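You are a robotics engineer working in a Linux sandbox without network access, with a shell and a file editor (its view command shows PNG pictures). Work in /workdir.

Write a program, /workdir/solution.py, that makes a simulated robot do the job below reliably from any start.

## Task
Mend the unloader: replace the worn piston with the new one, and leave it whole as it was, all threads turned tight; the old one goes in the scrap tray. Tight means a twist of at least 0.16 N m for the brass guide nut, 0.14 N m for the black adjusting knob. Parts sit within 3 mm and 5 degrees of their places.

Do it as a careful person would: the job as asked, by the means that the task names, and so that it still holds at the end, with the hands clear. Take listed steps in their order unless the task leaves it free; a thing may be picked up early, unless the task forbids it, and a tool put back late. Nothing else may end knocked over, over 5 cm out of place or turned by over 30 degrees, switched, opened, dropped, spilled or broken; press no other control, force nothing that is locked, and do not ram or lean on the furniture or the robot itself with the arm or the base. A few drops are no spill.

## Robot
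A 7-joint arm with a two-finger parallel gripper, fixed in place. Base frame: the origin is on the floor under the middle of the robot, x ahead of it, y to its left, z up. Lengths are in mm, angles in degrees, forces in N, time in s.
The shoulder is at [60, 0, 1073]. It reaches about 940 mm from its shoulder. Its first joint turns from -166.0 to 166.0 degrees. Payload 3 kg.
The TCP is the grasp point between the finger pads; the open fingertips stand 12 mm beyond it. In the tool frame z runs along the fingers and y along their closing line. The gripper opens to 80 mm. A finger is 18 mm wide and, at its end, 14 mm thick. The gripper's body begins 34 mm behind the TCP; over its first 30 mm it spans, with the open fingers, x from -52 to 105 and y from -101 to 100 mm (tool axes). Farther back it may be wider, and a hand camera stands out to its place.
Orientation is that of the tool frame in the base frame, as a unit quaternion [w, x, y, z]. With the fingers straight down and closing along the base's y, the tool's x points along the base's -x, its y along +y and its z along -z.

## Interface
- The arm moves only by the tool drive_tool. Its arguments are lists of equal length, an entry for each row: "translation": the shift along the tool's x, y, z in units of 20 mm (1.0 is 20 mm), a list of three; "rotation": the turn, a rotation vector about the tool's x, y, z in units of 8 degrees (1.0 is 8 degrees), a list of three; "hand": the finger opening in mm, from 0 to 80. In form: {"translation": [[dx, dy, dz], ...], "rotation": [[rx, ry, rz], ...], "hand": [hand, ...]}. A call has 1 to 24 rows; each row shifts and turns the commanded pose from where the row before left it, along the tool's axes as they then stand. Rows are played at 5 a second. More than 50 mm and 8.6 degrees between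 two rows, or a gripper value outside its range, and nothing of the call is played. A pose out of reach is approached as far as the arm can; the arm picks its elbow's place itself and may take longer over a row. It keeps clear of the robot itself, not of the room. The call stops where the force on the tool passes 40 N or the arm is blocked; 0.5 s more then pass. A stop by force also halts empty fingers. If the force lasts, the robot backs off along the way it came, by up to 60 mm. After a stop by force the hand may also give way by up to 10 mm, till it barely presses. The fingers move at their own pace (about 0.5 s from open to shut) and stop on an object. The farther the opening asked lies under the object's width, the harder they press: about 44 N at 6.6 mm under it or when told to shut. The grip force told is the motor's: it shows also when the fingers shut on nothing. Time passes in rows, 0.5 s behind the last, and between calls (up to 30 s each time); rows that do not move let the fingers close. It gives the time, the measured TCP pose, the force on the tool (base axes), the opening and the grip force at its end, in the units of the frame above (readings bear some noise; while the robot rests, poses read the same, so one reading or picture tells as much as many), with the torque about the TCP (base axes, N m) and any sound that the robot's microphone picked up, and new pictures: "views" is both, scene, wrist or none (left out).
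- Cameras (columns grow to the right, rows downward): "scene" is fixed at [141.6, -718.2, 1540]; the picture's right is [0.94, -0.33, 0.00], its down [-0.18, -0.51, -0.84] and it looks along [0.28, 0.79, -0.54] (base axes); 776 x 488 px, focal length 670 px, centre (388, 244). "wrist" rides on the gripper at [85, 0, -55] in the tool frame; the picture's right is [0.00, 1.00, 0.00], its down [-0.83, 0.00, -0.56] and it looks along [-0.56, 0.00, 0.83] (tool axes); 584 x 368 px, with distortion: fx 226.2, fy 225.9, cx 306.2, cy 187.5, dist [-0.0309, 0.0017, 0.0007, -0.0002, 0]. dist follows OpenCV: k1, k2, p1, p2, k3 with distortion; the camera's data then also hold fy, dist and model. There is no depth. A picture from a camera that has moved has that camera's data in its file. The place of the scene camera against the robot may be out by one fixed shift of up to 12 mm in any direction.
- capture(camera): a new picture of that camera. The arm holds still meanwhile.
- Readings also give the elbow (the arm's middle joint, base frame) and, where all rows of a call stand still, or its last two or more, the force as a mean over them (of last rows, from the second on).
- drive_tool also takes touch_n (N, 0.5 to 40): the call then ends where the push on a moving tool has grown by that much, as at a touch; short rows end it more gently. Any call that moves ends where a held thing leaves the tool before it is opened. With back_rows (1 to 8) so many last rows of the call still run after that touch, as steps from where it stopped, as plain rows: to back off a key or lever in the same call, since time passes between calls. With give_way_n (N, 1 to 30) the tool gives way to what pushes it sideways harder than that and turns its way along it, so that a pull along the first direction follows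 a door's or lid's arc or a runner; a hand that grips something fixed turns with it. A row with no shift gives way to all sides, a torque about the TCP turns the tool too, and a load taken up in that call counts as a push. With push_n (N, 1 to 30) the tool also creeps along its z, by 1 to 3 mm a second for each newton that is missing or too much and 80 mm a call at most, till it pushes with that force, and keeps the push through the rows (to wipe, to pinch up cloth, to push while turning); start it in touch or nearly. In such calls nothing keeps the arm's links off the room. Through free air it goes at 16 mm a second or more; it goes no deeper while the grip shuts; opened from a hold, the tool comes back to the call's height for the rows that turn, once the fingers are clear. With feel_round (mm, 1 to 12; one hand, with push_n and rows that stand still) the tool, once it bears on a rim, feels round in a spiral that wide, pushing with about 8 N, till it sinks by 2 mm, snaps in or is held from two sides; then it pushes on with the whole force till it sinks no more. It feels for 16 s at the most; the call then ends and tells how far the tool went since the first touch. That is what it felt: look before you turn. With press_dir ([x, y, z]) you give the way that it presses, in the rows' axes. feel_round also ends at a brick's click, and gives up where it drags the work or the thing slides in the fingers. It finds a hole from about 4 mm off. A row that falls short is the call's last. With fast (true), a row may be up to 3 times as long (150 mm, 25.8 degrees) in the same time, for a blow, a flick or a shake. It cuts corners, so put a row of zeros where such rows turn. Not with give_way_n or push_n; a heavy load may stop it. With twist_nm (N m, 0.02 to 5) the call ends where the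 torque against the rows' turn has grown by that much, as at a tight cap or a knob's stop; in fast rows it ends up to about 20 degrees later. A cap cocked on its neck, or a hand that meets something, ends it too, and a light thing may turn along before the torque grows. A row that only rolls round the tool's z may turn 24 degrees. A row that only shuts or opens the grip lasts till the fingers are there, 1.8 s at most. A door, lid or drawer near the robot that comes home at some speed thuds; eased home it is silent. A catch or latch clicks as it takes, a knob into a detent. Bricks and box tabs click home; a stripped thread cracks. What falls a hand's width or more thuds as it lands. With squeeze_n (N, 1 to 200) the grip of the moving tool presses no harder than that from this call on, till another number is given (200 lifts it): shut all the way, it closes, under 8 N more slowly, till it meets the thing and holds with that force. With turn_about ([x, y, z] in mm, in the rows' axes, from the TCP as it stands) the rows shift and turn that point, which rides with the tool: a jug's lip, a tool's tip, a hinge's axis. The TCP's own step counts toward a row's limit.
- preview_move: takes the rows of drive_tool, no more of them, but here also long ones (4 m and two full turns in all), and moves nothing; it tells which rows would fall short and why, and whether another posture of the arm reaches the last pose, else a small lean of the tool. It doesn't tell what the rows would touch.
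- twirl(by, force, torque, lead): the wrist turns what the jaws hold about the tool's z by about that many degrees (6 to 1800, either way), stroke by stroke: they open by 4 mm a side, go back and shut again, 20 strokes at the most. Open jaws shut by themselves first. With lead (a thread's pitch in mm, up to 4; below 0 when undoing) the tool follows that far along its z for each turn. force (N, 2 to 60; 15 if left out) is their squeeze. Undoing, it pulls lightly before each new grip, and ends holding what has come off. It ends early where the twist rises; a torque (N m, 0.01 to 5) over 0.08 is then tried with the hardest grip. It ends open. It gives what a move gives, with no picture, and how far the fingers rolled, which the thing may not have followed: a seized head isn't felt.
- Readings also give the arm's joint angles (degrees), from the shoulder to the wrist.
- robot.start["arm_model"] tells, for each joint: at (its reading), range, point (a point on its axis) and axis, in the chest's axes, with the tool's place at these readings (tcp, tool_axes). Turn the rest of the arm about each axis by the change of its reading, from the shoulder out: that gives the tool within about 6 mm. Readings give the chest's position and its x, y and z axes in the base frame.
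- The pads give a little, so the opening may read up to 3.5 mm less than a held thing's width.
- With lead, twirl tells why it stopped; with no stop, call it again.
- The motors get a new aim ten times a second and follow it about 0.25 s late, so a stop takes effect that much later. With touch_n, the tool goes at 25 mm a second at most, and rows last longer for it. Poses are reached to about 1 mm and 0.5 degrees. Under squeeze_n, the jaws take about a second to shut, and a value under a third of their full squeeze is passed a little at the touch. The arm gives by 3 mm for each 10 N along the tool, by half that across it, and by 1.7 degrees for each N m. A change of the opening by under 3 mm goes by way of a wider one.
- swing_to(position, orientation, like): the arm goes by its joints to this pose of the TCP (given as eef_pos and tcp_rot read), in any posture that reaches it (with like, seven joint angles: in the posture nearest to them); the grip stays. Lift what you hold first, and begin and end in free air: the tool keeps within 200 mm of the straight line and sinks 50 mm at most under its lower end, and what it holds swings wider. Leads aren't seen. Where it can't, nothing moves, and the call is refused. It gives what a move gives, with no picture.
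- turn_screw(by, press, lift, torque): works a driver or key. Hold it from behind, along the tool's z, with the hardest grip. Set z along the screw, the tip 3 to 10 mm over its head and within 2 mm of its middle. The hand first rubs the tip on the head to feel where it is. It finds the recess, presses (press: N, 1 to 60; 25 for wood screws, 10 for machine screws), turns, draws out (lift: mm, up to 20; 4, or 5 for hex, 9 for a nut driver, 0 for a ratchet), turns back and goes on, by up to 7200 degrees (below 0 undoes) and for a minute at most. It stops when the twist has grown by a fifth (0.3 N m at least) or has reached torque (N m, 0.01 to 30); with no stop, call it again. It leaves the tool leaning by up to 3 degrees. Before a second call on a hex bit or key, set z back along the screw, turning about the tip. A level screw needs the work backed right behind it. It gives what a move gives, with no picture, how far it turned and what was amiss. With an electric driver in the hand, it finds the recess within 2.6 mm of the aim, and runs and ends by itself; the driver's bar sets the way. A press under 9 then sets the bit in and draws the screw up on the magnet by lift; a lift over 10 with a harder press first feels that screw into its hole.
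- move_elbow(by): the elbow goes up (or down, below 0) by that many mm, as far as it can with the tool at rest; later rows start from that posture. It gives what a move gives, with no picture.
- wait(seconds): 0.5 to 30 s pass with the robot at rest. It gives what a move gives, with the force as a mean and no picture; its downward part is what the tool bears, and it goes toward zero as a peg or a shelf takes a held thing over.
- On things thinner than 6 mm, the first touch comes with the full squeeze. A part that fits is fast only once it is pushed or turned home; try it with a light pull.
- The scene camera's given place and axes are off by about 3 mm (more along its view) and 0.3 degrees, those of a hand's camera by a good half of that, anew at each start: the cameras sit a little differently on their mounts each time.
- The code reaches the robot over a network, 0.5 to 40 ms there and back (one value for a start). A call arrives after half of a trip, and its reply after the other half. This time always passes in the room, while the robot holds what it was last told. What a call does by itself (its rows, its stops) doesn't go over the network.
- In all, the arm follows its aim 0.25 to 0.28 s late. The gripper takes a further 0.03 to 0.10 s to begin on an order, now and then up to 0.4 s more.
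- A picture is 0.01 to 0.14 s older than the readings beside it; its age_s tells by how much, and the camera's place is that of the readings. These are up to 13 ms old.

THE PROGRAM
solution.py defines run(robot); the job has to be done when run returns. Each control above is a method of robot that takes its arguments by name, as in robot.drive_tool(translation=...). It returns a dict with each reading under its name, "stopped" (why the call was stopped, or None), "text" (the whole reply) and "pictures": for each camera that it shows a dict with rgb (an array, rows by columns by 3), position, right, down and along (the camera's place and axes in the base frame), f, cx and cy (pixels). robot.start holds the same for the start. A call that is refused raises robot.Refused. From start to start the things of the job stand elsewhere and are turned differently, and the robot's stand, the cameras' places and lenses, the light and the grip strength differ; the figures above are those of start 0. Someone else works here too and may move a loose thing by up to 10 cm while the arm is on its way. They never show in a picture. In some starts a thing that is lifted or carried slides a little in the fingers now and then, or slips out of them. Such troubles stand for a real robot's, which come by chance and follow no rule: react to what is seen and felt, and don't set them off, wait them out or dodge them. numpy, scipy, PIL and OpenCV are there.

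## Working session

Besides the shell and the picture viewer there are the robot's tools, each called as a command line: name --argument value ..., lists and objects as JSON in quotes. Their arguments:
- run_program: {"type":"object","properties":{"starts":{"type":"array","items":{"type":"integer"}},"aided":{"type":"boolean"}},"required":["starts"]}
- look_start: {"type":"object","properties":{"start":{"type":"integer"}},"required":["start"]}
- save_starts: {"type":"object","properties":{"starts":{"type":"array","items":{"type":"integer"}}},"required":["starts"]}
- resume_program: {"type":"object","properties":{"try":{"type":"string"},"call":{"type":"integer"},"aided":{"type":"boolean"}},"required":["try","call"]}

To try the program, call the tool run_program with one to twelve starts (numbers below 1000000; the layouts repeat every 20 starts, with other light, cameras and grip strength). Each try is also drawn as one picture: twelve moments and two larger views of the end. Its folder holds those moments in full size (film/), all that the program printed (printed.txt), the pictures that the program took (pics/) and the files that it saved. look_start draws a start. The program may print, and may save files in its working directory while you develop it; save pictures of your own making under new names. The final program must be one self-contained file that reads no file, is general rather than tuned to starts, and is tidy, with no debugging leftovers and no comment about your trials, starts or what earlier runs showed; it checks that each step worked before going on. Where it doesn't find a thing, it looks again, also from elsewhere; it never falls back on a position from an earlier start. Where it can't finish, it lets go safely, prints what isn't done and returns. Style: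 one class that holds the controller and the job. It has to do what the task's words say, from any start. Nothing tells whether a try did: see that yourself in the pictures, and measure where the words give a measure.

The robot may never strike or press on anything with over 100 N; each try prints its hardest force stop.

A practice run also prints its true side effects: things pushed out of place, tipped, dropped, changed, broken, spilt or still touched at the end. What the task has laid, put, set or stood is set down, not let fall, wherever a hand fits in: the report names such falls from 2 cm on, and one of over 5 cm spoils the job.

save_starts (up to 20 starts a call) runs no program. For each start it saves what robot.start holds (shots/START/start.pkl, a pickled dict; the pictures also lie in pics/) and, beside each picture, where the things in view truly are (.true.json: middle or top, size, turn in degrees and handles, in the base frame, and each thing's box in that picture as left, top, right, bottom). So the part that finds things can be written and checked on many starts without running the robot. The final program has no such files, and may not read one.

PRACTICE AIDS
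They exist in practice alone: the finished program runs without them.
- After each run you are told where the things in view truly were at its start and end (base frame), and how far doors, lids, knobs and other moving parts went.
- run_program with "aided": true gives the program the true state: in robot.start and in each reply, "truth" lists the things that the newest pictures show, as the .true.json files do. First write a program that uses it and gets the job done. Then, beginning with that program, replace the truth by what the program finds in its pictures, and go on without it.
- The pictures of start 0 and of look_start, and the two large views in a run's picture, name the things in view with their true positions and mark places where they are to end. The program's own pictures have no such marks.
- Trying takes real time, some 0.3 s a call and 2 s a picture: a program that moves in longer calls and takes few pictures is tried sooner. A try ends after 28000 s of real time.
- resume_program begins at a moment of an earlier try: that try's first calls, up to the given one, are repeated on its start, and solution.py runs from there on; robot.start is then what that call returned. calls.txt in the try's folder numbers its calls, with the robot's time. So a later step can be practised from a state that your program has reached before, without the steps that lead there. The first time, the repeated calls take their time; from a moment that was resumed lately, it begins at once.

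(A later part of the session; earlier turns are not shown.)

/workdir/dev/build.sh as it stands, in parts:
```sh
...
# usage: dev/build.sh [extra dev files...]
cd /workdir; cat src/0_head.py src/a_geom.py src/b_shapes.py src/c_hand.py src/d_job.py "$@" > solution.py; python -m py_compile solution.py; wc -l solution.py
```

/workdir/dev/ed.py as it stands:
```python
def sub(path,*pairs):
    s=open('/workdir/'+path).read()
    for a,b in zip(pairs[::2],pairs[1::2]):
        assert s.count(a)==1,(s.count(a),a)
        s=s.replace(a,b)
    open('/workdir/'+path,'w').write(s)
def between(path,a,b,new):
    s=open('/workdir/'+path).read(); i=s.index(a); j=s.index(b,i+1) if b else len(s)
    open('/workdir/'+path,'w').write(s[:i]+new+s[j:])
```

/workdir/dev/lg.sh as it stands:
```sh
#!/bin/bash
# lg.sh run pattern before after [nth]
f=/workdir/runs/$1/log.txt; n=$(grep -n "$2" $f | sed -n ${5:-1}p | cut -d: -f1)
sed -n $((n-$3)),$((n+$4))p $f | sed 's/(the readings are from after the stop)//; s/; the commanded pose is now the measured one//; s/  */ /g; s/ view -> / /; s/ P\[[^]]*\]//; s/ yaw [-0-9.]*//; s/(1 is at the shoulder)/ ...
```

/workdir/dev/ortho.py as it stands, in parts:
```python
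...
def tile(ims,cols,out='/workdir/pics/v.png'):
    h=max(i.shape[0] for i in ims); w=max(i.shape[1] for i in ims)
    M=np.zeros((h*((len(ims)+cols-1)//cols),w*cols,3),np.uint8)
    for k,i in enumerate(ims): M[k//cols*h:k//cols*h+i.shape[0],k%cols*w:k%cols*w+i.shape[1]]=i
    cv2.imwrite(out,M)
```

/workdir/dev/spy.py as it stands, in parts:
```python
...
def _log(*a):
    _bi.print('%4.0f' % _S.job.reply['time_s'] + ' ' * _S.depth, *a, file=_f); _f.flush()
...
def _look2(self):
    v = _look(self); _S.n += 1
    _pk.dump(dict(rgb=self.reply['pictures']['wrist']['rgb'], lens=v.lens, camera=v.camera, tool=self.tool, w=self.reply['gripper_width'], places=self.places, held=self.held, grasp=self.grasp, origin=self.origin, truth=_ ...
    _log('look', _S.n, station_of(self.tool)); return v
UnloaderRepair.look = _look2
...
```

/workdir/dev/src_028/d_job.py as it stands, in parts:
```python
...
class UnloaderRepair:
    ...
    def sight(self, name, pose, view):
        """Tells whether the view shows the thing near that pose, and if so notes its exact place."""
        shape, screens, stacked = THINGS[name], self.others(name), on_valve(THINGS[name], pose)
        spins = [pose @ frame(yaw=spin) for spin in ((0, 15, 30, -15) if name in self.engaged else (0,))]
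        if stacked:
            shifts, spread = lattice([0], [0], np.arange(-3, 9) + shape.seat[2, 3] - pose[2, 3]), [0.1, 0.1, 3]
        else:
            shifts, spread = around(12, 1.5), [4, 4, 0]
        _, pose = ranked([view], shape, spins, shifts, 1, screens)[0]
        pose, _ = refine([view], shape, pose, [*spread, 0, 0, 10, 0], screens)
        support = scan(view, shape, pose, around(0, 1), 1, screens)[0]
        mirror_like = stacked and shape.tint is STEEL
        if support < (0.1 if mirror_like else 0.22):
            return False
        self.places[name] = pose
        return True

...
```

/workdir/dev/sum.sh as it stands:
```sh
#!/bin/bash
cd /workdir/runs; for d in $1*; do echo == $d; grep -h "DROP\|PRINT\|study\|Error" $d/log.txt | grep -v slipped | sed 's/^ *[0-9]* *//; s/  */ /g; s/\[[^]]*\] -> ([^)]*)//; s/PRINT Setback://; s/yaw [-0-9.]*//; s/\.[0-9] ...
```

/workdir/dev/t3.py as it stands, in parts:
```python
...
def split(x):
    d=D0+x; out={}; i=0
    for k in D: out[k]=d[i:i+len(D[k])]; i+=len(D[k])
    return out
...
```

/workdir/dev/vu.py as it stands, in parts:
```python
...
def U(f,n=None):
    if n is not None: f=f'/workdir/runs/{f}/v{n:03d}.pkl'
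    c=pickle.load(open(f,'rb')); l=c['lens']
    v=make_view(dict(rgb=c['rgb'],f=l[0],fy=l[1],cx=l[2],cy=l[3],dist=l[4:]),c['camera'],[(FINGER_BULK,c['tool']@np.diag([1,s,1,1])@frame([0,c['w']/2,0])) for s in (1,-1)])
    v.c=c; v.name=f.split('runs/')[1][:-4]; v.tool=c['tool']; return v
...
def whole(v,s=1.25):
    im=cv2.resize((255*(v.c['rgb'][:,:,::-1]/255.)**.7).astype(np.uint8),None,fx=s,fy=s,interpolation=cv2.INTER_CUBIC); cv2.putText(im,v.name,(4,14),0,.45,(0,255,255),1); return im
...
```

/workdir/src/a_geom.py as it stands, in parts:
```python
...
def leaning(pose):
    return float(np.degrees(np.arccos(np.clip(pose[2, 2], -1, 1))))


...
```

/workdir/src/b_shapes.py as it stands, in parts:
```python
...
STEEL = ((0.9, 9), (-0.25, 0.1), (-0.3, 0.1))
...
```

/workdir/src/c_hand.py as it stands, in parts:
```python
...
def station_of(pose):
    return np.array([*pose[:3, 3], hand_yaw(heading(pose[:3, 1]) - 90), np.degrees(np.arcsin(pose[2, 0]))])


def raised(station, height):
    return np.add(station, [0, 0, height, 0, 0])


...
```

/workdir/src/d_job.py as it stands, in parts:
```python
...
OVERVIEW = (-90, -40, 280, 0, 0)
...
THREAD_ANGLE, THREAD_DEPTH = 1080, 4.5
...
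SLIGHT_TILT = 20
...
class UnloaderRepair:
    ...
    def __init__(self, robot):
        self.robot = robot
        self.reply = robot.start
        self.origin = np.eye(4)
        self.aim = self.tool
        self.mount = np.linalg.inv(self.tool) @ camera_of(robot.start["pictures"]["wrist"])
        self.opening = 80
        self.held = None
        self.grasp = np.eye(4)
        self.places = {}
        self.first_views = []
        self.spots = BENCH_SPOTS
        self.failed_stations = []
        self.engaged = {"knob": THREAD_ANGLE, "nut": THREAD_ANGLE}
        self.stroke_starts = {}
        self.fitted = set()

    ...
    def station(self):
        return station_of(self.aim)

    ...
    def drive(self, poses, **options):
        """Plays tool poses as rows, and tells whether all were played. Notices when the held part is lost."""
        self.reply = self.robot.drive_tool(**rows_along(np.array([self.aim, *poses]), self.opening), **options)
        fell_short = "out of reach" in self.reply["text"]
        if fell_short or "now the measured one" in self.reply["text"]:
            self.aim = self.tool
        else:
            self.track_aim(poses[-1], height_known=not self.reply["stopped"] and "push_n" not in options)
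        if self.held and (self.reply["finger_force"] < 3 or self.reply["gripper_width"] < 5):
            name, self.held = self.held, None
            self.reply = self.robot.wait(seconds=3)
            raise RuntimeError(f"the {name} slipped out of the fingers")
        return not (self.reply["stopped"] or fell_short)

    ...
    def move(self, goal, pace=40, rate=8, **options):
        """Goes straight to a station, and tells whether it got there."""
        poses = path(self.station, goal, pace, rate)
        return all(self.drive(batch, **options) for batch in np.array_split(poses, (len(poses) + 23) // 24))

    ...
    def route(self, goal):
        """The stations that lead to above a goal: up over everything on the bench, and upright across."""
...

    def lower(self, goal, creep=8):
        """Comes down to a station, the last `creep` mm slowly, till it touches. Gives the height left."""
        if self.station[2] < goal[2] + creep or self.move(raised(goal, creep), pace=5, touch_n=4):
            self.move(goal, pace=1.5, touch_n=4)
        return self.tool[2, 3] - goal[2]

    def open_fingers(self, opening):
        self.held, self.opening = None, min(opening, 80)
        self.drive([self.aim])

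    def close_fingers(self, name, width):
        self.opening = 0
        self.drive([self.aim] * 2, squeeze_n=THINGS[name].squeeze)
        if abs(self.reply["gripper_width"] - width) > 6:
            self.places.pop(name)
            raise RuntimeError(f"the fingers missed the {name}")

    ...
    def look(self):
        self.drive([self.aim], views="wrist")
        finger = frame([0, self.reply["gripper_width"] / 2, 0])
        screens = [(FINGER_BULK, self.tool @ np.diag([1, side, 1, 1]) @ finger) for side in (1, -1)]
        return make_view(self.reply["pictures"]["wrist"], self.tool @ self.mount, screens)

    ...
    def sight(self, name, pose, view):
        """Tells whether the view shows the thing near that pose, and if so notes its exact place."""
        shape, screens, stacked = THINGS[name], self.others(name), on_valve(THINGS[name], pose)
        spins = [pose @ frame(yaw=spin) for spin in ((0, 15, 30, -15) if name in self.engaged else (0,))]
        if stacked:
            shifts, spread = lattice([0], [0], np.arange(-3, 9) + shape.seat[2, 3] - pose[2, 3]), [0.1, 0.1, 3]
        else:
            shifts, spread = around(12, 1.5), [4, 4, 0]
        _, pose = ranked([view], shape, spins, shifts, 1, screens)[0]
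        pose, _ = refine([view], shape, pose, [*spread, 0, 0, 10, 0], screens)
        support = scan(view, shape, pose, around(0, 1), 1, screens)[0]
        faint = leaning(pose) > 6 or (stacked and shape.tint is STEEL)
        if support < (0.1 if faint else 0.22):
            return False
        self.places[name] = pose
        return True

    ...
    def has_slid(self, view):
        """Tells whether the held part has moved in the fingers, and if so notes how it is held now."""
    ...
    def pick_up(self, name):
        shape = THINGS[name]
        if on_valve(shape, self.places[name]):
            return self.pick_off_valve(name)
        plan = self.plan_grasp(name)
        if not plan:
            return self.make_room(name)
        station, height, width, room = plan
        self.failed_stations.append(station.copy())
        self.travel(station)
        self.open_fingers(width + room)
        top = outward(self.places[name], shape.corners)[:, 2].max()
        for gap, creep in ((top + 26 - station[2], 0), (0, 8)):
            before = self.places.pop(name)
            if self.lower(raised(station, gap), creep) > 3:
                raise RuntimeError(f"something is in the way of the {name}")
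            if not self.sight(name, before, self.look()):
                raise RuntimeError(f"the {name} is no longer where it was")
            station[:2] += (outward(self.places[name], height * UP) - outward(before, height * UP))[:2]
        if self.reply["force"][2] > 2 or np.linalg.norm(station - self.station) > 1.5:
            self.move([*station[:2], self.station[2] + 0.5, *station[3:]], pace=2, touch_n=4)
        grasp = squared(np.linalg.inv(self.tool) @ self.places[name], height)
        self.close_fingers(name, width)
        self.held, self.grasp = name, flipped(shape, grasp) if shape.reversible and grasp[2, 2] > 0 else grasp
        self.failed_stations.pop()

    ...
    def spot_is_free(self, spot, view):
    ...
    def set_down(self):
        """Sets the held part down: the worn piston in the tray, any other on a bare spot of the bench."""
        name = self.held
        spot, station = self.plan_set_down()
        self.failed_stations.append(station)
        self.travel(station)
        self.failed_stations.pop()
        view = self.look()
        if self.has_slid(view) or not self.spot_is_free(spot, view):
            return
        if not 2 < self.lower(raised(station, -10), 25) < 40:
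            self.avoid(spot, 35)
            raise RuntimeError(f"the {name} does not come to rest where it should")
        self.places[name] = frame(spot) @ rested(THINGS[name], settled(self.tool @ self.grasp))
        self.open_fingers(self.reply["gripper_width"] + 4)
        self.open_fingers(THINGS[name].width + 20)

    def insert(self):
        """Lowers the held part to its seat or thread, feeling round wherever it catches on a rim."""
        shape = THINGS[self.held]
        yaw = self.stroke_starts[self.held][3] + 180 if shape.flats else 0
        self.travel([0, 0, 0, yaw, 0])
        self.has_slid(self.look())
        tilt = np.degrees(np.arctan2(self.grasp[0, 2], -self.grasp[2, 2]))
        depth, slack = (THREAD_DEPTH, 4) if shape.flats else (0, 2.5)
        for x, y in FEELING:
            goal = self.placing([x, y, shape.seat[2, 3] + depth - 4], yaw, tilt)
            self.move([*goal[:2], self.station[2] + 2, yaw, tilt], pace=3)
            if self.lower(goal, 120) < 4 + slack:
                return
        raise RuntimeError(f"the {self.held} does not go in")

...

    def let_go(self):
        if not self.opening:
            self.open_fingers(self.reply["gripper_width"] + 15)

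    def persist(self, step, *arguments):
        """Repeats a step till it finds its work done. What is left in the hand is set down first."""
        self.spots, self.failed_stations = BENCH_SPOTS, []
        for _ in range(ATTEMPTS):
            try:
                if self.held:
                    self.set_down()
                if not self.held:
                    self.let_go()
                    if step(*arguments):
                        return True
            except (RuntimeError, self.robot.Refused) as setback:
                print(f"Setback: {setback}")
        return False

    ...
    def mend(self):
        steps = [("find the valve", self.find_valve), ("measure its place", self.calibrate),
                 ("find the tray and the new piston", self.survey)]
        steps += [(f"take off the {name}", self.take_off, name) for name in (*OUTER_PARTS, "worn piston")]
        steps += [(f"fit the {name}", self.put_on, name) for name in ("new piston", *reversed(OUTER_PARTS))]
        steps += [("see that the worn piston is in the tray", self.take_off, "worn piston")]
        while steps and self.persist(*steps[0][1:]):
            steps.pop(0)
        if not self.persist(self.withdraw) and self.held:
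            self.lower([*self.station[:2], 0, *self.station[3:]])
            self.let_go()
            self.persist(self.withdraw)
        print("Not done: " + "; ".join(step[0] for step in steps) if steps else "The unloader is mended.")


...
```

```bash
cd /workdir/dev; python - <<'E'
from ed import *
J='src/d_job.py'
sub(J,'''        if self.held and (self.reply["finger_force"] < 3 or self.reply["gripper_width"] < 5):''',
'''        if self.held and (self.reply["finger_force"] < 3 or self.reply["gripper_width"] < self.held_width - 7):''',
'''        self.held = None
        self.grasp = np.eye(4)''','''        self.held = None
        self.held_width = 0
        self.grasp = np.eye(4)''',
'''        if abs(self.reply["gripper_width"] - width) > 6:''','''        self.held_width = self.reply["gripper_width"]
        if abs(self.held_width - width) > 6:''',
'''        if self.station[2] < goal[2] + creep or self.move(raised(goal, creep), pace=5, touch_n=4):
            self.move(goal, pace=1.5, touch_n=4)
''','''        if self.station[2] > goal[2] + creep:
            self.move(raised(goal, creep), pace=5, touch_n=4)
        self.move(goal, pace=1.5, touch_n=4)
''',
'''        faint = leaning(pose) > 6 or (stacked and shape.tint is STEEL)
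        if support < (0.1 if faint else 0.22):''','''        mirror_like = stacked and shape.tint is STEEL
        if support < (0.1 if mirror_like else 0.22):''',
'''        for gap, creep in ((top + 26 - station[2], 0), (0, 8)):
            before = self.places.pop(name)
            if self.lower(raised(station, gap), creep) > 3:
                raise RuntimeError(f"something is in the way of the {name}")
            if not self.sight(name, before, self.look()):
                raise RuntimeError(f"the {name} is no longer where it was")
''','''        for gap, creep in ((top + 26 - station[2], 2), (0, 8)):
            before = self.places[name]
            if self.lower(raised(station, gap), creep) > 3:
                self.places.pop(name)
                raise RuntimeError(f"something is in the way of the {name}")
            if not self.sight(name, before, self.look()) and leaning(before) < 6 and not station[4]:
                raise RuntimeError(f"the {name} is no longer where it was")
''',
'''        view = self.look()
        if self.has_slid(view) or not self.spot_is_free(spot, view):
            return
''','''        view, spot_in_sight = self.look(), leaning(self.grasp) > 180 - SLIGHT_TILT
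        if self.has_slid(view) or (spot_in_sight and not self.spot_is_free(spot, view)):
            return
''','(THREAD_DEPTH, 4) if shape.flats else (0, 2.5)','(THREAD_DEPTH, 4) if shape.flats else (0, 9)',
'''    def let_go(self):
        if not self.opening:
            self.open_fingers(self.reply["gripper_width"] + 15)
''','''    def let_go(self):
        """Opens shut fingers, once whatever is between them rests on something."""
        if not self.opening:
            if self.reply["gripper_width"] > 5:
                self.lower([*self.station[:2], 0, *self.station[3:]], 300)
            self.open_fingers(self.reply["gripper_width"] + 15)
''',
'''                    self.let_go()
                    if step''','''                    self.let_go()
                    self.unwind()
                    if step''',
'''            self.lower([*self.station[:2], 0, *self.station[3:]])
            self.let_go()
            self.persist''','''            self.held = None
            self.persist''',
'''    def lower(self''','''    def unwind(self):
        """Swings the arm back to its first posture, in free air, if tilted work has brought the elbow round."""
        first = self.robot.start["joint angles"]
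        if abs(self.reply["joint angles"][2] - first[2]) > 60 and self.places:
            if self.move(self.route(OVERVIEW)[0], pace=5, touch_n=10):
                self.move([*self.station[:2], OVERVIEW[2], self.station[3], 0])
                self.move(OVERVIEW)
                self.reply = self.robot.swing_to(position=self.reply["eef_pos"], orientation=self.reply["tcp_rot"],
                                                 like=first)
                self.aim = self.tool

    def lower(self''')
sub('dev/spy.py',"_log('look', _S.n, station_of(self.tool));","_log('look', _S.n, station_of(self.tool), 'J', *np.round(self.reply['joint angles']).astype(int));")
E
cd ..; dev/build.sh dev/spy.py dev/drop.py
```

```text
1333 solution.py
```

run_program --starts '[326,327,328,329,330,331,341,345]' --aided true

```text
start 326: the program ran to its end; ended at 908 s after 510 calls; force stops 0; side effects: none; picture: runs/033_start326/film.png
truly, at the start (base frame, mm): new piston middle [710.0, 160.0, 772.0], turned -90.0 degrees; black adjusting knob middle [690.0, 350.0, 823.0], turned -90.0 degrees; scrap top [679.0, 539.0, 726.0], turned -77.0 degrees; brass hose nipple middle [520.0, -112.0, 739.0], turned -50.0 degrees
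truly, at the end (base frame, mm): new piston middle [710.0, 160.0, 772.0], turned -90.0 degrees; blue spring middle [690.0, 351.0, 825.0], turned -91.0 degrees; white thrust collar middle [571.0, 70.0, 734.0], turned 90.0 degrees; brass guide nut middle [690.0, 350.0, 800.0], turned -90.0 degrees; black adjusting knob middle [571.0, 351.0, 761.0], turned 113.0 degrees; worn piston middle [690.0, 350.0, 808.0], turned -90.0 degrees; scrap top [679.0, 539.0, 726.0], turned -77.0 degrees; scrap tray middle [679.0, 539.0, 737.0], turned -77.0 degrees; unloader leaflet middle [894.0, 435.0, 855.0], turned -87.0 degrees
Not done: take off the collar; take off

start 327: the program ran to its end; ended at 2048 s after 982 calls; force stops 0; side effects: none; picture: runs/033_start327/film.png
truly, at the start (base frame, mm): new piston middle [710.0, 60.0, 772.0], turned -90.0 degrees; black adjusting knob middle [690.0, 250.0, 823.0], turned -90.0 degrees; scrap top [594.0, 445.0, 726.0], turned -82.0 degrees; brass hose nipple middle [520.0, -212.0, 739.0], turned -50.0 degrees; brass hose union middle [660.0, -244.0, 737.0], turned -110.0 degrees; black spray gun middle [753.0, -87.0, 738.0], turned -80.0 degrees
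truly, at the end (base frame, mm): black adjusting knob middle [690.0, 250.0, 823.0], turned -135.0 degrees; worn piston middle [596.0, 447.0, 772.0], turned -90.0 degrees; scrap top [594.0, 445.0, 726.0], turned -82.0 degrees; scrap tray middle [594.0, 445.0, 737.0], turned -82.0 degrees; unloader leaflet middle [900.0, 306.0, 855.0], turned -93.0 degrees
The unloader is mended.

start 328: the program ran to its end; ended at 767 s after 417 calls; force stops 0; side effects: none; picture: runs/033_start328/film.png
truly, at the start (base frame, mm): new piston middle [510.0, 60.0, 772.0], turned -90.0 degrees; black adjusting knob middle [490.0, 250.0, 823.0], turned -90.0 degrees; scrap top [449.0, 442.0, 726.0], turned -108.0 degrees; black spray gun middle [553.0, -87.0, 738.0], turned -80.0 degrees; brass hose nipple middle [320.0, -212.0, 739.0], turned -50.0 degrees; brass hose union middle [460.0, -244.0, 737.0], turned -110.0 degrees; black filter housing middle [720.0, -33.0, 766.0], turned -90.0 degrees
truly, at the end (base frame, mm): black adjusting knob middle [490.0, 250.0, 823.0], turned -91.0 degrees; worn piston middle [450.0, 444.0, 772.0], turned -90.0 degrees; scrap top [449.0, 442.0, 726.0], turned -108.0 degrees; scrap tray middle [449.0, 442.0, 737.0], turned -108.0 degrees; unloader leaflet middle [687.0, 356.0, 855.0], turned -88.0 degrees
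The unloader is mended.

start 329: the program ran to its end; ended at 827 s after 445 calls; force stops 0; side effects: uv worn was dropped, not set down; picture: runs/033_start329/film.png
truly, at the start (base frame, mm): new piston middle [660.0, 60.0, 772.0], turned -90.0 degrees; black adjusting knob middle [640.0, 250.0, 823.0], turned -90.0 degrees; scrap top [588.0, 418.0, 726.0], turned -86.0 degrees; brass hose nipple middle [470.0, -212.0, 739.0], turned -50.0 degrees; brass hose union middle [610.0, -244.0, 737.0], turned -110.0 degrees
truly, at the end (base frame, mm): black adjusting knob middle [640.0, 250.0, 823.0], turned -89.0 degrees; worn piston middle [562.0, 439.0, 736.0], turned -163.0 degrees; scrap top [588.0, 422.0, 726.0], turned -86.0 degrees; scrap tray middle [588.0, 422.0, 737.0], turned -86.0 degrees; unloader leaflet middle [863.0, 309.0, 855.0], turned -93.0 degrees
The unloader is mended.

start 330: the program ran to its end; ended at 1156 s after 599 calls; force stops 0; side effects: uv worn was dropped, not set down; picture: runs/033_start330/film.png
truly, at the start (base frame, mm): new piston middle [660.0, 60.0, 772.0], turned -90.0 degrees; black adjusting knob middle [640.0, 250.0, 823.0], turned -90.0 degrees; scrap top [624.0, 421.0, 726.0], turned -69.0 degrees; scrap tray middle [624.0, 421.0, 737.0], turned -69.0 degrees
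truly, at the end (base frame, mm): black adjusting knob middle [640.0, 250.0, 823.0], turned -88.0 degrees; worn piston middle [625.0, 423.0, 772.0], turned -90.0 degrees; scrap top [624.0, 421.0, 726.0], turned -69.0 degrees; scrap tray middle [624.0, 421.0, 737.0], turned -69.0 degrees; unloader leaflet middle [837.0, 351.0, 855.0], turned -89.0 degrees
The unloader is mended.

start 331: the program crashed; ended at 531 s after 273 calls; force stops 0; side effects: uv guide on the floor; picture: runs/033_start331/film.png
truly, at the start (base frame, mm): new piston middle [610.0, 110.0, 772.0], turned -90.0 degrees; black adjusting knob middle [590.0, 300.0, 823.0], turned -90.0 degrees; scrap top [494.0, 495.0, 726.0], turned -116.0 degrees; scrap tray middle [494.0, 495.0, 737.0], turned -116.0 degrees; unloader leaflet middle [792.0, 368.0, 855.0], turned -84.0 degrees
truly, at the end (base frame, mm): new piston middle [610.0, 110.0, 772.0], turned -90.0 degrees; blue spring middle [472.0, 60.0, 736.0], turned -91.0 degrees; white thrust collar middle [470.0, 138.0, 727.0], turned -90.0 degrees; black adjusting knob middle [469.0, 300.0, 761.0], turned 113.0 degrees; scrap top [494.0, 495.0, 726.0], turned -116.0 degrees; black spray gun middle [653.0, -37.0, 738.0], turned -80.0 degrees; black filter housing middle [820.0, 17.0, 766.0], turned -90.0 degrees; unloader leaflet middle [792.0, 368.0, 855.0], turned -84.0 degrees; brass hose union middle [560.0, -194.0, 737.0], turned -110.0 degrees; brass hose nipple middle [420.0, -162.0, 739.0], turned -50.0 degrees; scrap tray middle [494.0, 495.0, 737.0], turned -116.0 degrees
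DEV ABORT Setback: the nut is not to be seen

start 341: the program crashed; ended at 1508 s after 620 calls; force stops 1, the hardest at 40 N; side effects: none; picture: runs/033_start341/film.png
truly, at the start (base frame, mm): new piston middle [560.0, 10.0, 772.0], turned -90.0 degrees; black adjusting knob middle [540.0, 200.0, 823.0], turned -90.0 degrees; scrap top [447.0, 409.0, 726.0], turned -87.0 degrees; brass hose nipple middle [370.0, -262.0, 739.0], turned -50.0 degrees; brass hose union middle [510.0, -294.0, 737.0], turned -110.0 degrees; black spray gun middle [603.0, -137.0, 738.0], turned -80.0 degrees; black filter housing middle [770.0, -83.0, 766.0], turned -90.0 degrees
truly, at the end (base frame, mm): new piston middle [539.0, 200.0, 808.0], turned -90.0 degrees; blue spring middle [420.0, -82.0, 736.0], turned -90.0 degrees; white thrust collar middle [419.0, 41.0, 727.0], turned -90.0 degrees; brass guide nut middle [437.0, -241.0, 733.0], turned 122.0 degrees; black adjusting knob middle [420.0, 198.0, 761.0], turned 113.0 degrees; worn piston middle [446.0, 412.0, 736.0], turned -89.0 degrees; scrap top [446.0, 412.0, 726.0], turned -87.0 degrees; black spray gun middle [603.0, -137.0, 738.0], turned -80.0 degrees; black filter housing middle [770.0, -83.0, 766.0], turned -90.0 degrees; brass hose union middle [510.0, -294.0, 737.0], turned -110.0 degrees; unloader leaflet middle [744.0, 294.0, 855.0], turned -87.0 degrees; brass hose nipple middle [370.0, -262.0, 739.0], turned -50.0 degrees; scrap tray middle [446.0, 412.0, 737.0], turned -87.0 degrees
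DEV ABORT Setback: the hand has no room at the nut

start 345: the program crashed; ended at 504 s after 267 calls; force stops 8, the hardest at 61 N; side effects: uv piston is still touched; uv worn was dropped, not set down; picture: runs/033_start345/film.png
truly, at the start (base frame, mm): new piston middle [560.0, 60.0, 772.0], turned -90.0 degrees; black adjusting knob middle [540.0, 250.0, 823.0], turned -90.0 degrees; scrap top [520.0, 447.0, 726.0], turned -109.0 degrees; brass hose nipple middle [370.0, -212.0, 739.0], turned -50.0 degrees; brass hose union middle [510.0, -244.0, 737.0], turned -110.0 degrees; black spray gun middle [603.0, -87.0, 738.0], turned -80.0 degrees
truly, at the end (base frame, mm): new piston middle [540.0, 254.0, 809.0], turned -90.0 degrees; blue spring middle [419.0, 11.0, 736.0], turned -91.0 degrees; white thrust collar middle [419.0, 89.0, 727.0], turned -90.0 degrees; brass guide nut middle [420.0, -69.0, 733.0], turned 120.0 degrees; black adjusting knob middle [421.0, 250.0, 761.0], turned 113.0 degrees; worn piston middle [520.0, 447.0, 772.0], turned -90.0 degrees; scrap top [520.0, 447.0, 726.0], turned -109.0 degrees; unloader leaflet middle [747.0, 358.0, 855.0], turned -91.0 degrees; scrap tray middle [520.0, 447.0, 737.0], turned -109.0 degrees; black filter housing middle [770.0, -34.0, 766.0], turned -90.0 degrees; black spray gun middle [603.0, -87.0, 738.0], turned -80.0 degrees
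DEV ABORT Setback: the hand's way is blocked
```

```bash
cd /workdir; dev/sum.sh 033 22; echo; dev/lg.sh 033_start345 "way is blocked" 14 3
```

```text
== 033_start326
DROP collar [ -76 -102 173] call 89
study collar  s=0.38 [ -75 -106 13] lean 91 hd 49 TRUE [ -75 -106. 12] tilt 90 
PRINT Not done: take off the collar; take off the spring; take off the nut; take off the worn piston; fit the new piston
== 033_start327
DROP knob [-57 -0 225] call 68
study knob  s=0.33 [-92 71 25. ] lean 87 hd 158 TRUE [-93 71. 25] tilt 88 
DROP spring [-120 -80 110] call 155
study spring  s=0.46 [-120 -80 14] lean 0 hd 26 TRUE [-119 -80. 14] tilt 0 
DROP spring [-119 -79 56] call 357
study spring  s=0.28 [ -95 -105 9] lean 86 hd 125 TRUE [ -95 -104. 11] tilt 90 
study spring  s=0.30 [ -94 -148 11] lean 101 hd 78 TRUE [ -93 -148. 11] tilt 90 
DROP collar [ 0 -0 176] call 551
DROP knob [ -65 -163 228] call 598
study knob  s=0.23 [ 24 -321. 25] lean 88 hd -142 TRUE [ 24 -320 25] tilt 88 
 something is in the way of the knob
study knob  s=0.21 [ 24 -321 24] lean 87 hd -142 TRUE [ 24 -320 25] tilt 88 
 something is in the way of the knob
study knob  s=0.19 [ 24 -321 24] lean 87 hd -142 TRUE [ 24 -320 25] tilt 88 
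study knob  s=0.10 [ 76 -279. 23] lean 91 hd 39 TRUE [ 24 -320 25] tilt 88 
      2 study knob  none TRUE [ 24 -320 25] tilt 88 
 something is in the way of the knob
study knob  s=0.17 [ 24 -321 24] lean 87 hd -142 TRUE [ 24 -320 25] tilt 88 
study knob  s=0.10 [ 76 -279. 23] lean 92 hd 39 TRUE [ 24 -320 25] tilt 88 
      2 study knob  none TRUE [ 24 -320 25] tilt 88 
 something is in the way of the knob
study knob  s=0.15 [ 25. -321 24] lean 87 hd -142 TRUE [ 24 -320 25] tilt 88 
== 033_start328
DROP knob [-119 0 84] call 71
DROP nut [-119 -319 83] call 231
PRINT The unloader is mended.
== 033_start329
DROP spring [ -81 -159 179] call 109
study spring  s=0.43 [ -78 -149 14. ] lean 1 hd -1 TRUE [ -78. -149 14] tilt 0 
DROP worn piston [-43 140 199] call 197
study worn piston  s=0.24 [-78 189 14] lean 95 hd 101 TRUE [-78 189 14] tilt 95 
DROP new piston [ 21 -189 182] call 238
DROP knob [ 0 -0. 131] call 399
PRINT The unloader is mended.
== 033_start330
DROP spring [ -52 -105 176] call 108
study spring  s=0.47 [ -51 -102 13] lean 1 hd -5 TRUE [ -51 -102. 14] tilt 0 
DROP worn piston [-16. 173 189] call 198
study worn piston  s=0.38 [-15 172 50] lean 0 hd -3 TRUE [-15 173. 50] tilt 0 
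DROP nut [-102. -202 189] call 265
study nut  s=0.38 [-106 -212 11] lean 2 hd 138 TRUE [-106. -212 11] tilt 0 
DROP spring [ -51 -102 107] call 368
DROP collar [-33 -45 175] call 414
study collar  s=0.50 [ 42 -128 4] lean 1 hd 2 TRUE [ 42 -128. 5] tilt 180 
DROP knob [-120 0 166. ] call 479
study knob  s=0.36 [-211 77. 24] lean 88 hd 88 TRUE [-211 76 25] tilt 88 
PRINT The unloader is mended.
== 033_start331
DROP collar [-121. -161 86] call 91
study collar  s=0.52 [-120 -161 5] lean 1 hd 100 TRUE [-120. -161 5] tilt 0 
DROP nut [ -4 -13 190] call 180
      2 study nut  none TRUE [-266 -680 -710] tilt 0 
 the nut is not to be seen
      2 study nut  none TRUE [-266 -680 -710] tilt 0 
 the nut is not to be seen
      2 study nut  none TRUE [-266 -680 -710] tilt 0 
 the nut is not to be seen
== 033_start341
DROP knob [-120 -0 105. ] call 72
study knob  s=0.38 [-120 -1 39] lean 0 hd 23 TRUE [-120 -1 39] tilt 0 
DROP spring [ -0 0. 150. ] call 133
DROP worn piston [-15 37 199] call 228
study worn piston  s=0.21 [-93 94. 9] lean 95 hd -108 TRUE [-93 94 10] tilt 95 
 the nut is no longer where it was
study nut  s=0.26 [-102 -440 10] lean 2 hd -58 TRUE [-102 -440 11] tilt 0 
 something is in the way of the nut
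study nut  s=0.24 [-102 -440 12. ] lean 2 hd -58 TRUE [-102 -440 11] tilt 0 
 the nut is no longer where it was
 something is in the way of the nut
study nut  s=0.19 [-102 -440 10] lean 2 hd -58 TRUE [-102 -440 11] tilt 0 
      2 study nut  none TRUE [-102 -440 11] tilt 0 
 something is in the way of the nut
study nut  s=0.18 [-102 -440 11. ] lean 2 hd -58 TRUE [-102 -440 11] tilt 0 
      2 study nut  none TRUE [-102 -440 11] tilt 0 
 the hand has no room at the nut
study nut  s=0.17 [-102 -440 11] lean 2 hd -58 TRUE [-102 -440 11] tilt 0 
      2 study nut  none TRUE [-102 -440 11] tilt 0 
 the hand has no room at the nut
study nut  s=0.18 [-102 -440 11] lean 2 hd 122 TRUE [-102 -440 11] tilt 0 
      2 study nut  none TRUE [-102 -440 11] tilt 0 
== 033_start345
DROP worn piston [-21. 197 156] call 194
study worn piston  s=0.34 [-20 196 50] lean 0 hd -1 TRUE [-20 197 50] tilt 0 
DROP new piston [ 0 -0 144] call 240
      8  the hand's way is blocked

 430 sight new piston True s=0.41 [ 20. -190. 50.] lean 0 hd -1 TRUE [ 20. -189.9 50.2] tilt 0 
 434 lower [ 20.1 -189.9 78. 0. 0. ] 8 -> -0.3 [ 21.1 -188.9 77.7 -0.1 -0.2] F[-0.1, -0.3, 0.2] Tz0.03 w32.3 g0.1 
 435 look 42 [ 21.1 -188.9 77.8 -0.1 -0.3] J -13 24 17 135 -19 23 20
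 435 sight new piston True s=0.35 [ 20.4 -190.1 50. ] lean 0 hd -1 TRUE [ 20. -189.9 50.2] tilt 0 
 436 close_fingers new piston 12 -> None [ 20.6 -189.2 77.7 -0.1 -0.2] F[0.2, -0.3, 0.3] Tz0.02 w11.9 g32.5 
 436 > insert call 232
 446 look 43 [ 1.2 0. 197.2 -0.1 -0. ] J -5 14 33 128 -12 41 36
 446 has_slid False m=0.65 [ 0.4 -0.1 169.4] lean 1 hd -1 fit [ 0.6 -0.1 170.3] lean 0 hd -1 TRUE [ 0.9 0.1 170.2] tilt 0 
 452 DROP new piston [ 0.7 -0.3 144.5] call 240
 461 PRINT Setback: the new piston slipped out of the fingers
 462 > put_on new piston call 242
 466 look 44 [ 23.1 -193.6 118.1 0.1 0.1] J -18 18 23 136 -14 28 16
 466 sight new piston False s=0.19 TRUE [-0.1 0.1 86.2] tilt 0 
 466 * drive_tool stopped in row 6: the force on the tool passed its limit at 46 N [1.4, -4.9, 0.6] [0.09, 0.01, -0.01] call 246 {} [ 20.9 190.6 -0.4] [ 0.1 -0. 0. ]
 468 PRINT Setback: the hand's way is blocked
 468 > put_on new piston call 246
 471 look 45 [ 20.3 -190.4 119.5 -0.2 -0. ] J -17 18 22 136 -15 28 18
 471 sight new piston False s=0.20 TRUE [-0.1 -0.9 86.2] tilt 0 
```

```bash
cd /workdir; W=190 dev/lg.sh 033_start326 "study collar" 0 40 | grep -v "look\|^ *[0-9]* >"; echo; grep "plan_grasp nut" -A6 runs/033_start341/log.txt | grep "plan_grasp\|lower\|limit" | cut -c1-170 | head -14;  grep "limit" -B3 runs/033_start341/log.txt | cut -c1-280; cat > dev/t20.py <<'E'
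from vu import *
tile([whole(U(a.split(':')[0],int(a.split(':')[1])),1.1) for a in sys.argv[1:]],2)
E
grep "study nut" -B3 runs/033_start341/log.txt | head -3
```

```text
 230 study collar [ -75.6 -106.8] -> () s=0.38 [ -75.5 -106.4 13.1] lean 91 hd 49 TRUE [ -75.1 -106. 12.2] tilt 90
 230 plan_grasp collar -> ([ -75.8 -106.8 15.9 48.6 -15. ],6,25,20.0) 
 244 lower [ -75.8 -106.8 51.8 48.6 -15. ] 2 -> -0.3 [ -75.3 -108. 51.5 48.9 -14.9] F[0.3, -0.4, -0.7] Tz0.03 w45.1 g0.1 
 244 sight collar True s=0.48 [ -75.7 -106.8 13.1] lean 89 hd -132 TRUE [ -75.1 -106. 12.2] tilt 90 
 248 lower [ -76. -107.1 15.9 48.6 -15. ] 8 -> -0.7 [ -74.8 -108.1 15.2 48.9 -14.9] F[-0.3, 0.3, 1.0] Tz0.01 w45.1 g0.1 
 249 sight collar False s=0.09 TRUE [ -75.1 -106. 12.2] tilt 90 
 251 close_fingers collar 25 -> None [ -74.8 -108.2 15.1 48.9 -14.9] F[-0.1, 0.0, 0.0] Tz0.02 w24.1 g24.8 
 251 plan_set_down -> ([-120. -320. 0.],[-120. -319.5 14.6 -90. -15. ]) 
 264 has_slid True m=0.62 [-118.4 -321. 171.1] lean 92 hd 90 fit [-118.4 -319.7 171.5] lean 91 hd 90 TRUE [-119. -320.1 171.2] tilt 89 
 264 plan_set_down -> ([-120. -320. 0.],[-120. -317.5 15.1 -90. -15. ]) 
 266 has_slid False m=0.66 [-118.9 -320.1 173.4] lean 92 hd 90 fit [-118.9 -320.1 173.5] lean 93 hd 90 TRUE [-119. -319.1 173.2] tilt 89 
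 276 lower [-120. -317.5 5.1 -90. -15. ] 25 -> 9.6 [-119.7 -316. 14.7 -90. -15.1] F[-0.2, 0.6, 0.2] Tz-0.01 w24.1 g23.4 
 285 sight collar True s=0.51 [-119.3 -317.7 12.6] lean 90 hd 90 TRUE [-119. -318.1 12.2] tilt 90 
 285 plan_grasp collar -> ([-119.3 -317.2 16.5 90.3 50. ],6,25,20.0) 
 299 lower [-119.3 -317.2 51.2 90.3 50. ] 2 -> -0.1 [-119.6 -316.6 51.1 90.2 50. ] F[-0.4, 0.5, -1.3] Tz0.0 w44.8 g0.0 
 300 sight collar True s=0.50 [-119.4 -318. 12.6] lean 90 hd 89 TRUE [-119. -318.1 12.2] tilt 90 
 304 lower [-119.4 -317.5 16.5 90.3 50. ] 8 -> -0.2 [-119.1 -317.2 16.3 90.2 50. ] F[-0.5, -0.5, -1.2] Tz0.0 w44.8 g0.0 
 304 sight collar True s=0.45 [-119.2 -317.7 12.6] lean 90 hd 91 TRUE [-119. -318.1 12.2] tilt 90 
 306 close_fingers collar 25 -> None [-119.2 -316.9 16.7 90.3 49.9] F[0.6, -0.8, 0.2] Tz-0.04 w24.7 g24.3 
 306 plan_set_down -> ([-120. -280. 0.],[-119.1 -280. 16.7 0. 50. ]) 
 322 has_slid False m=0.61 [-120.5 -279.2 171.9] lean 90 hd 0 fit [-121.4 -279.2 174. ] lean 88 hd 0 TRUE [-120. -279.1 171.2] tilt 90 
 332 lower [-119.1 -280. 6.7 0. 50. ] 25 -> 9.8 [-118.3 -279.2 16.5 0.2 50.2] F[0.8, -0.1, 0.1] Tz0.02 w24.7 g24.4 
 341 sight collar True s=0.40 [-119.3 -279.1 12.6] lean 90 hd -1 TRUE [-119. -279.1 12.2] tilt 90 
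 341 plan_grasp collar -> ([-118.8 -279.1 16.5 -0.8 50. ],6,25,20.0) 

 640   plan_grasp nut -> ([-119.8 -360.5   29.     0.5    0. ],29,30,20.0)  
 648   lower [-119.8 -360.5   49.     0.5    0. ] 2 -> -0.1 [-123.4 -361.6   48.9    0.5   -0.2] F[0.2, 0.2, -0.3] Tz0.0 w50.1 g0.1 
 775   plan_grasp nut -> ([-102.7 -440.6   28.4    2.3    0. ],29,30,20.0)  
 788   lower [-102.7 -440.6   48.4    2.3    0. ] 2 -> 20.7 [-105.  -440.9   69.2    1.7   -0.5] F[-0.7, -0.2, 0.3] Tz-0.09 w50.0 g0.0 
 886   plan_grasp nut -> ([-102.6 -440.7   29.5  -57.6    0. ],29,30,20.0)  
 899   lower [-102.6 -440.7   49.5  -57.6    0. ] 2 -> -0.8 [-104.8 -441.2   48.7  -57.7   -0.1] F[-0.1, -0.1, -0.1] Tz0.03 w50.0 g0.0 
 903   lower [-103.2 -440.5   29.5  -57.6    0. ] 8 -> -0.7 [-104.8 -440.3   28.8  -57.7   -0.1] F[-0.2, 0.3, -0.6] Tz-0.04 w50.0 g0.0 
 939   plan_grasp nut -> ([-103.3 -440.9   29.5   62.5    0. ],29,30,20.0)  
 944      * drive_tool stopped in row 5: the force on the tool passed its limit at 40 N (the readings are from after the stop); the commanded pose is now the measured one
 946   lower [-103.3 -440.9   49.5   62.5    0. ] 2 -> 77.3 [-105.4 -439.6  126.8   62.7    0.3] F[1.0, -0.5, 0.3] Tz-0.01 w50.1 g0.0 
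1087   plan_grasp nut -> ([-102.7 -440.5   28.4  122.1    0. ],29,30,20.0)  
1109   lower [-102.7 -440.5   48.4  122.1    0. ] 2 -> 64.1 [-101.9 -441.1  112.5  122.2    0.4] F[0.7, -0.3, -0.3] Tz0.03 w49.9 g0.1 
1252   plan_grasp nut -> None  
1384   plan_grasp nut -> None  
 939  sight nut P[-103.2 -440.5    0.5] view -> True s=0.51 [-103.3 -440.9   12. ] lean 0 hd -58 TRUE [-102.9 -440.8   11.3] tilt 0 yaw 122.0 
 939  > pick_up nut call 418
 939   plan_grasp nut -> ([-103.3 -440.9   29.5   62.5    0. ],29,30,20.0)  
 944      * drive_tool stopped in row 5: the force on the tool passed its limit at 40 N (the readings are from after the stop); the commanded pose is now the measured one [1.0, -0.5, 0.3] [0.0, 0.04, -0.01] call 423 {'touch_n': 4} [-0.  -0.1 26.7] [-0. -0.  0.]
 767   look 72 [-104.7 -441.7  155.2  129.6   -0.1] J 22 7 -54 148 12 29 -171
 771   look 73 [-104.9 -442.6  154.8   44.8   -0. ] J 36 11 -66 147 20 30 -92
 775   look 74 [-104.2 -440.9  154.4  -40.2    0. ] J 50 25 -78 145 43 37 -23
```

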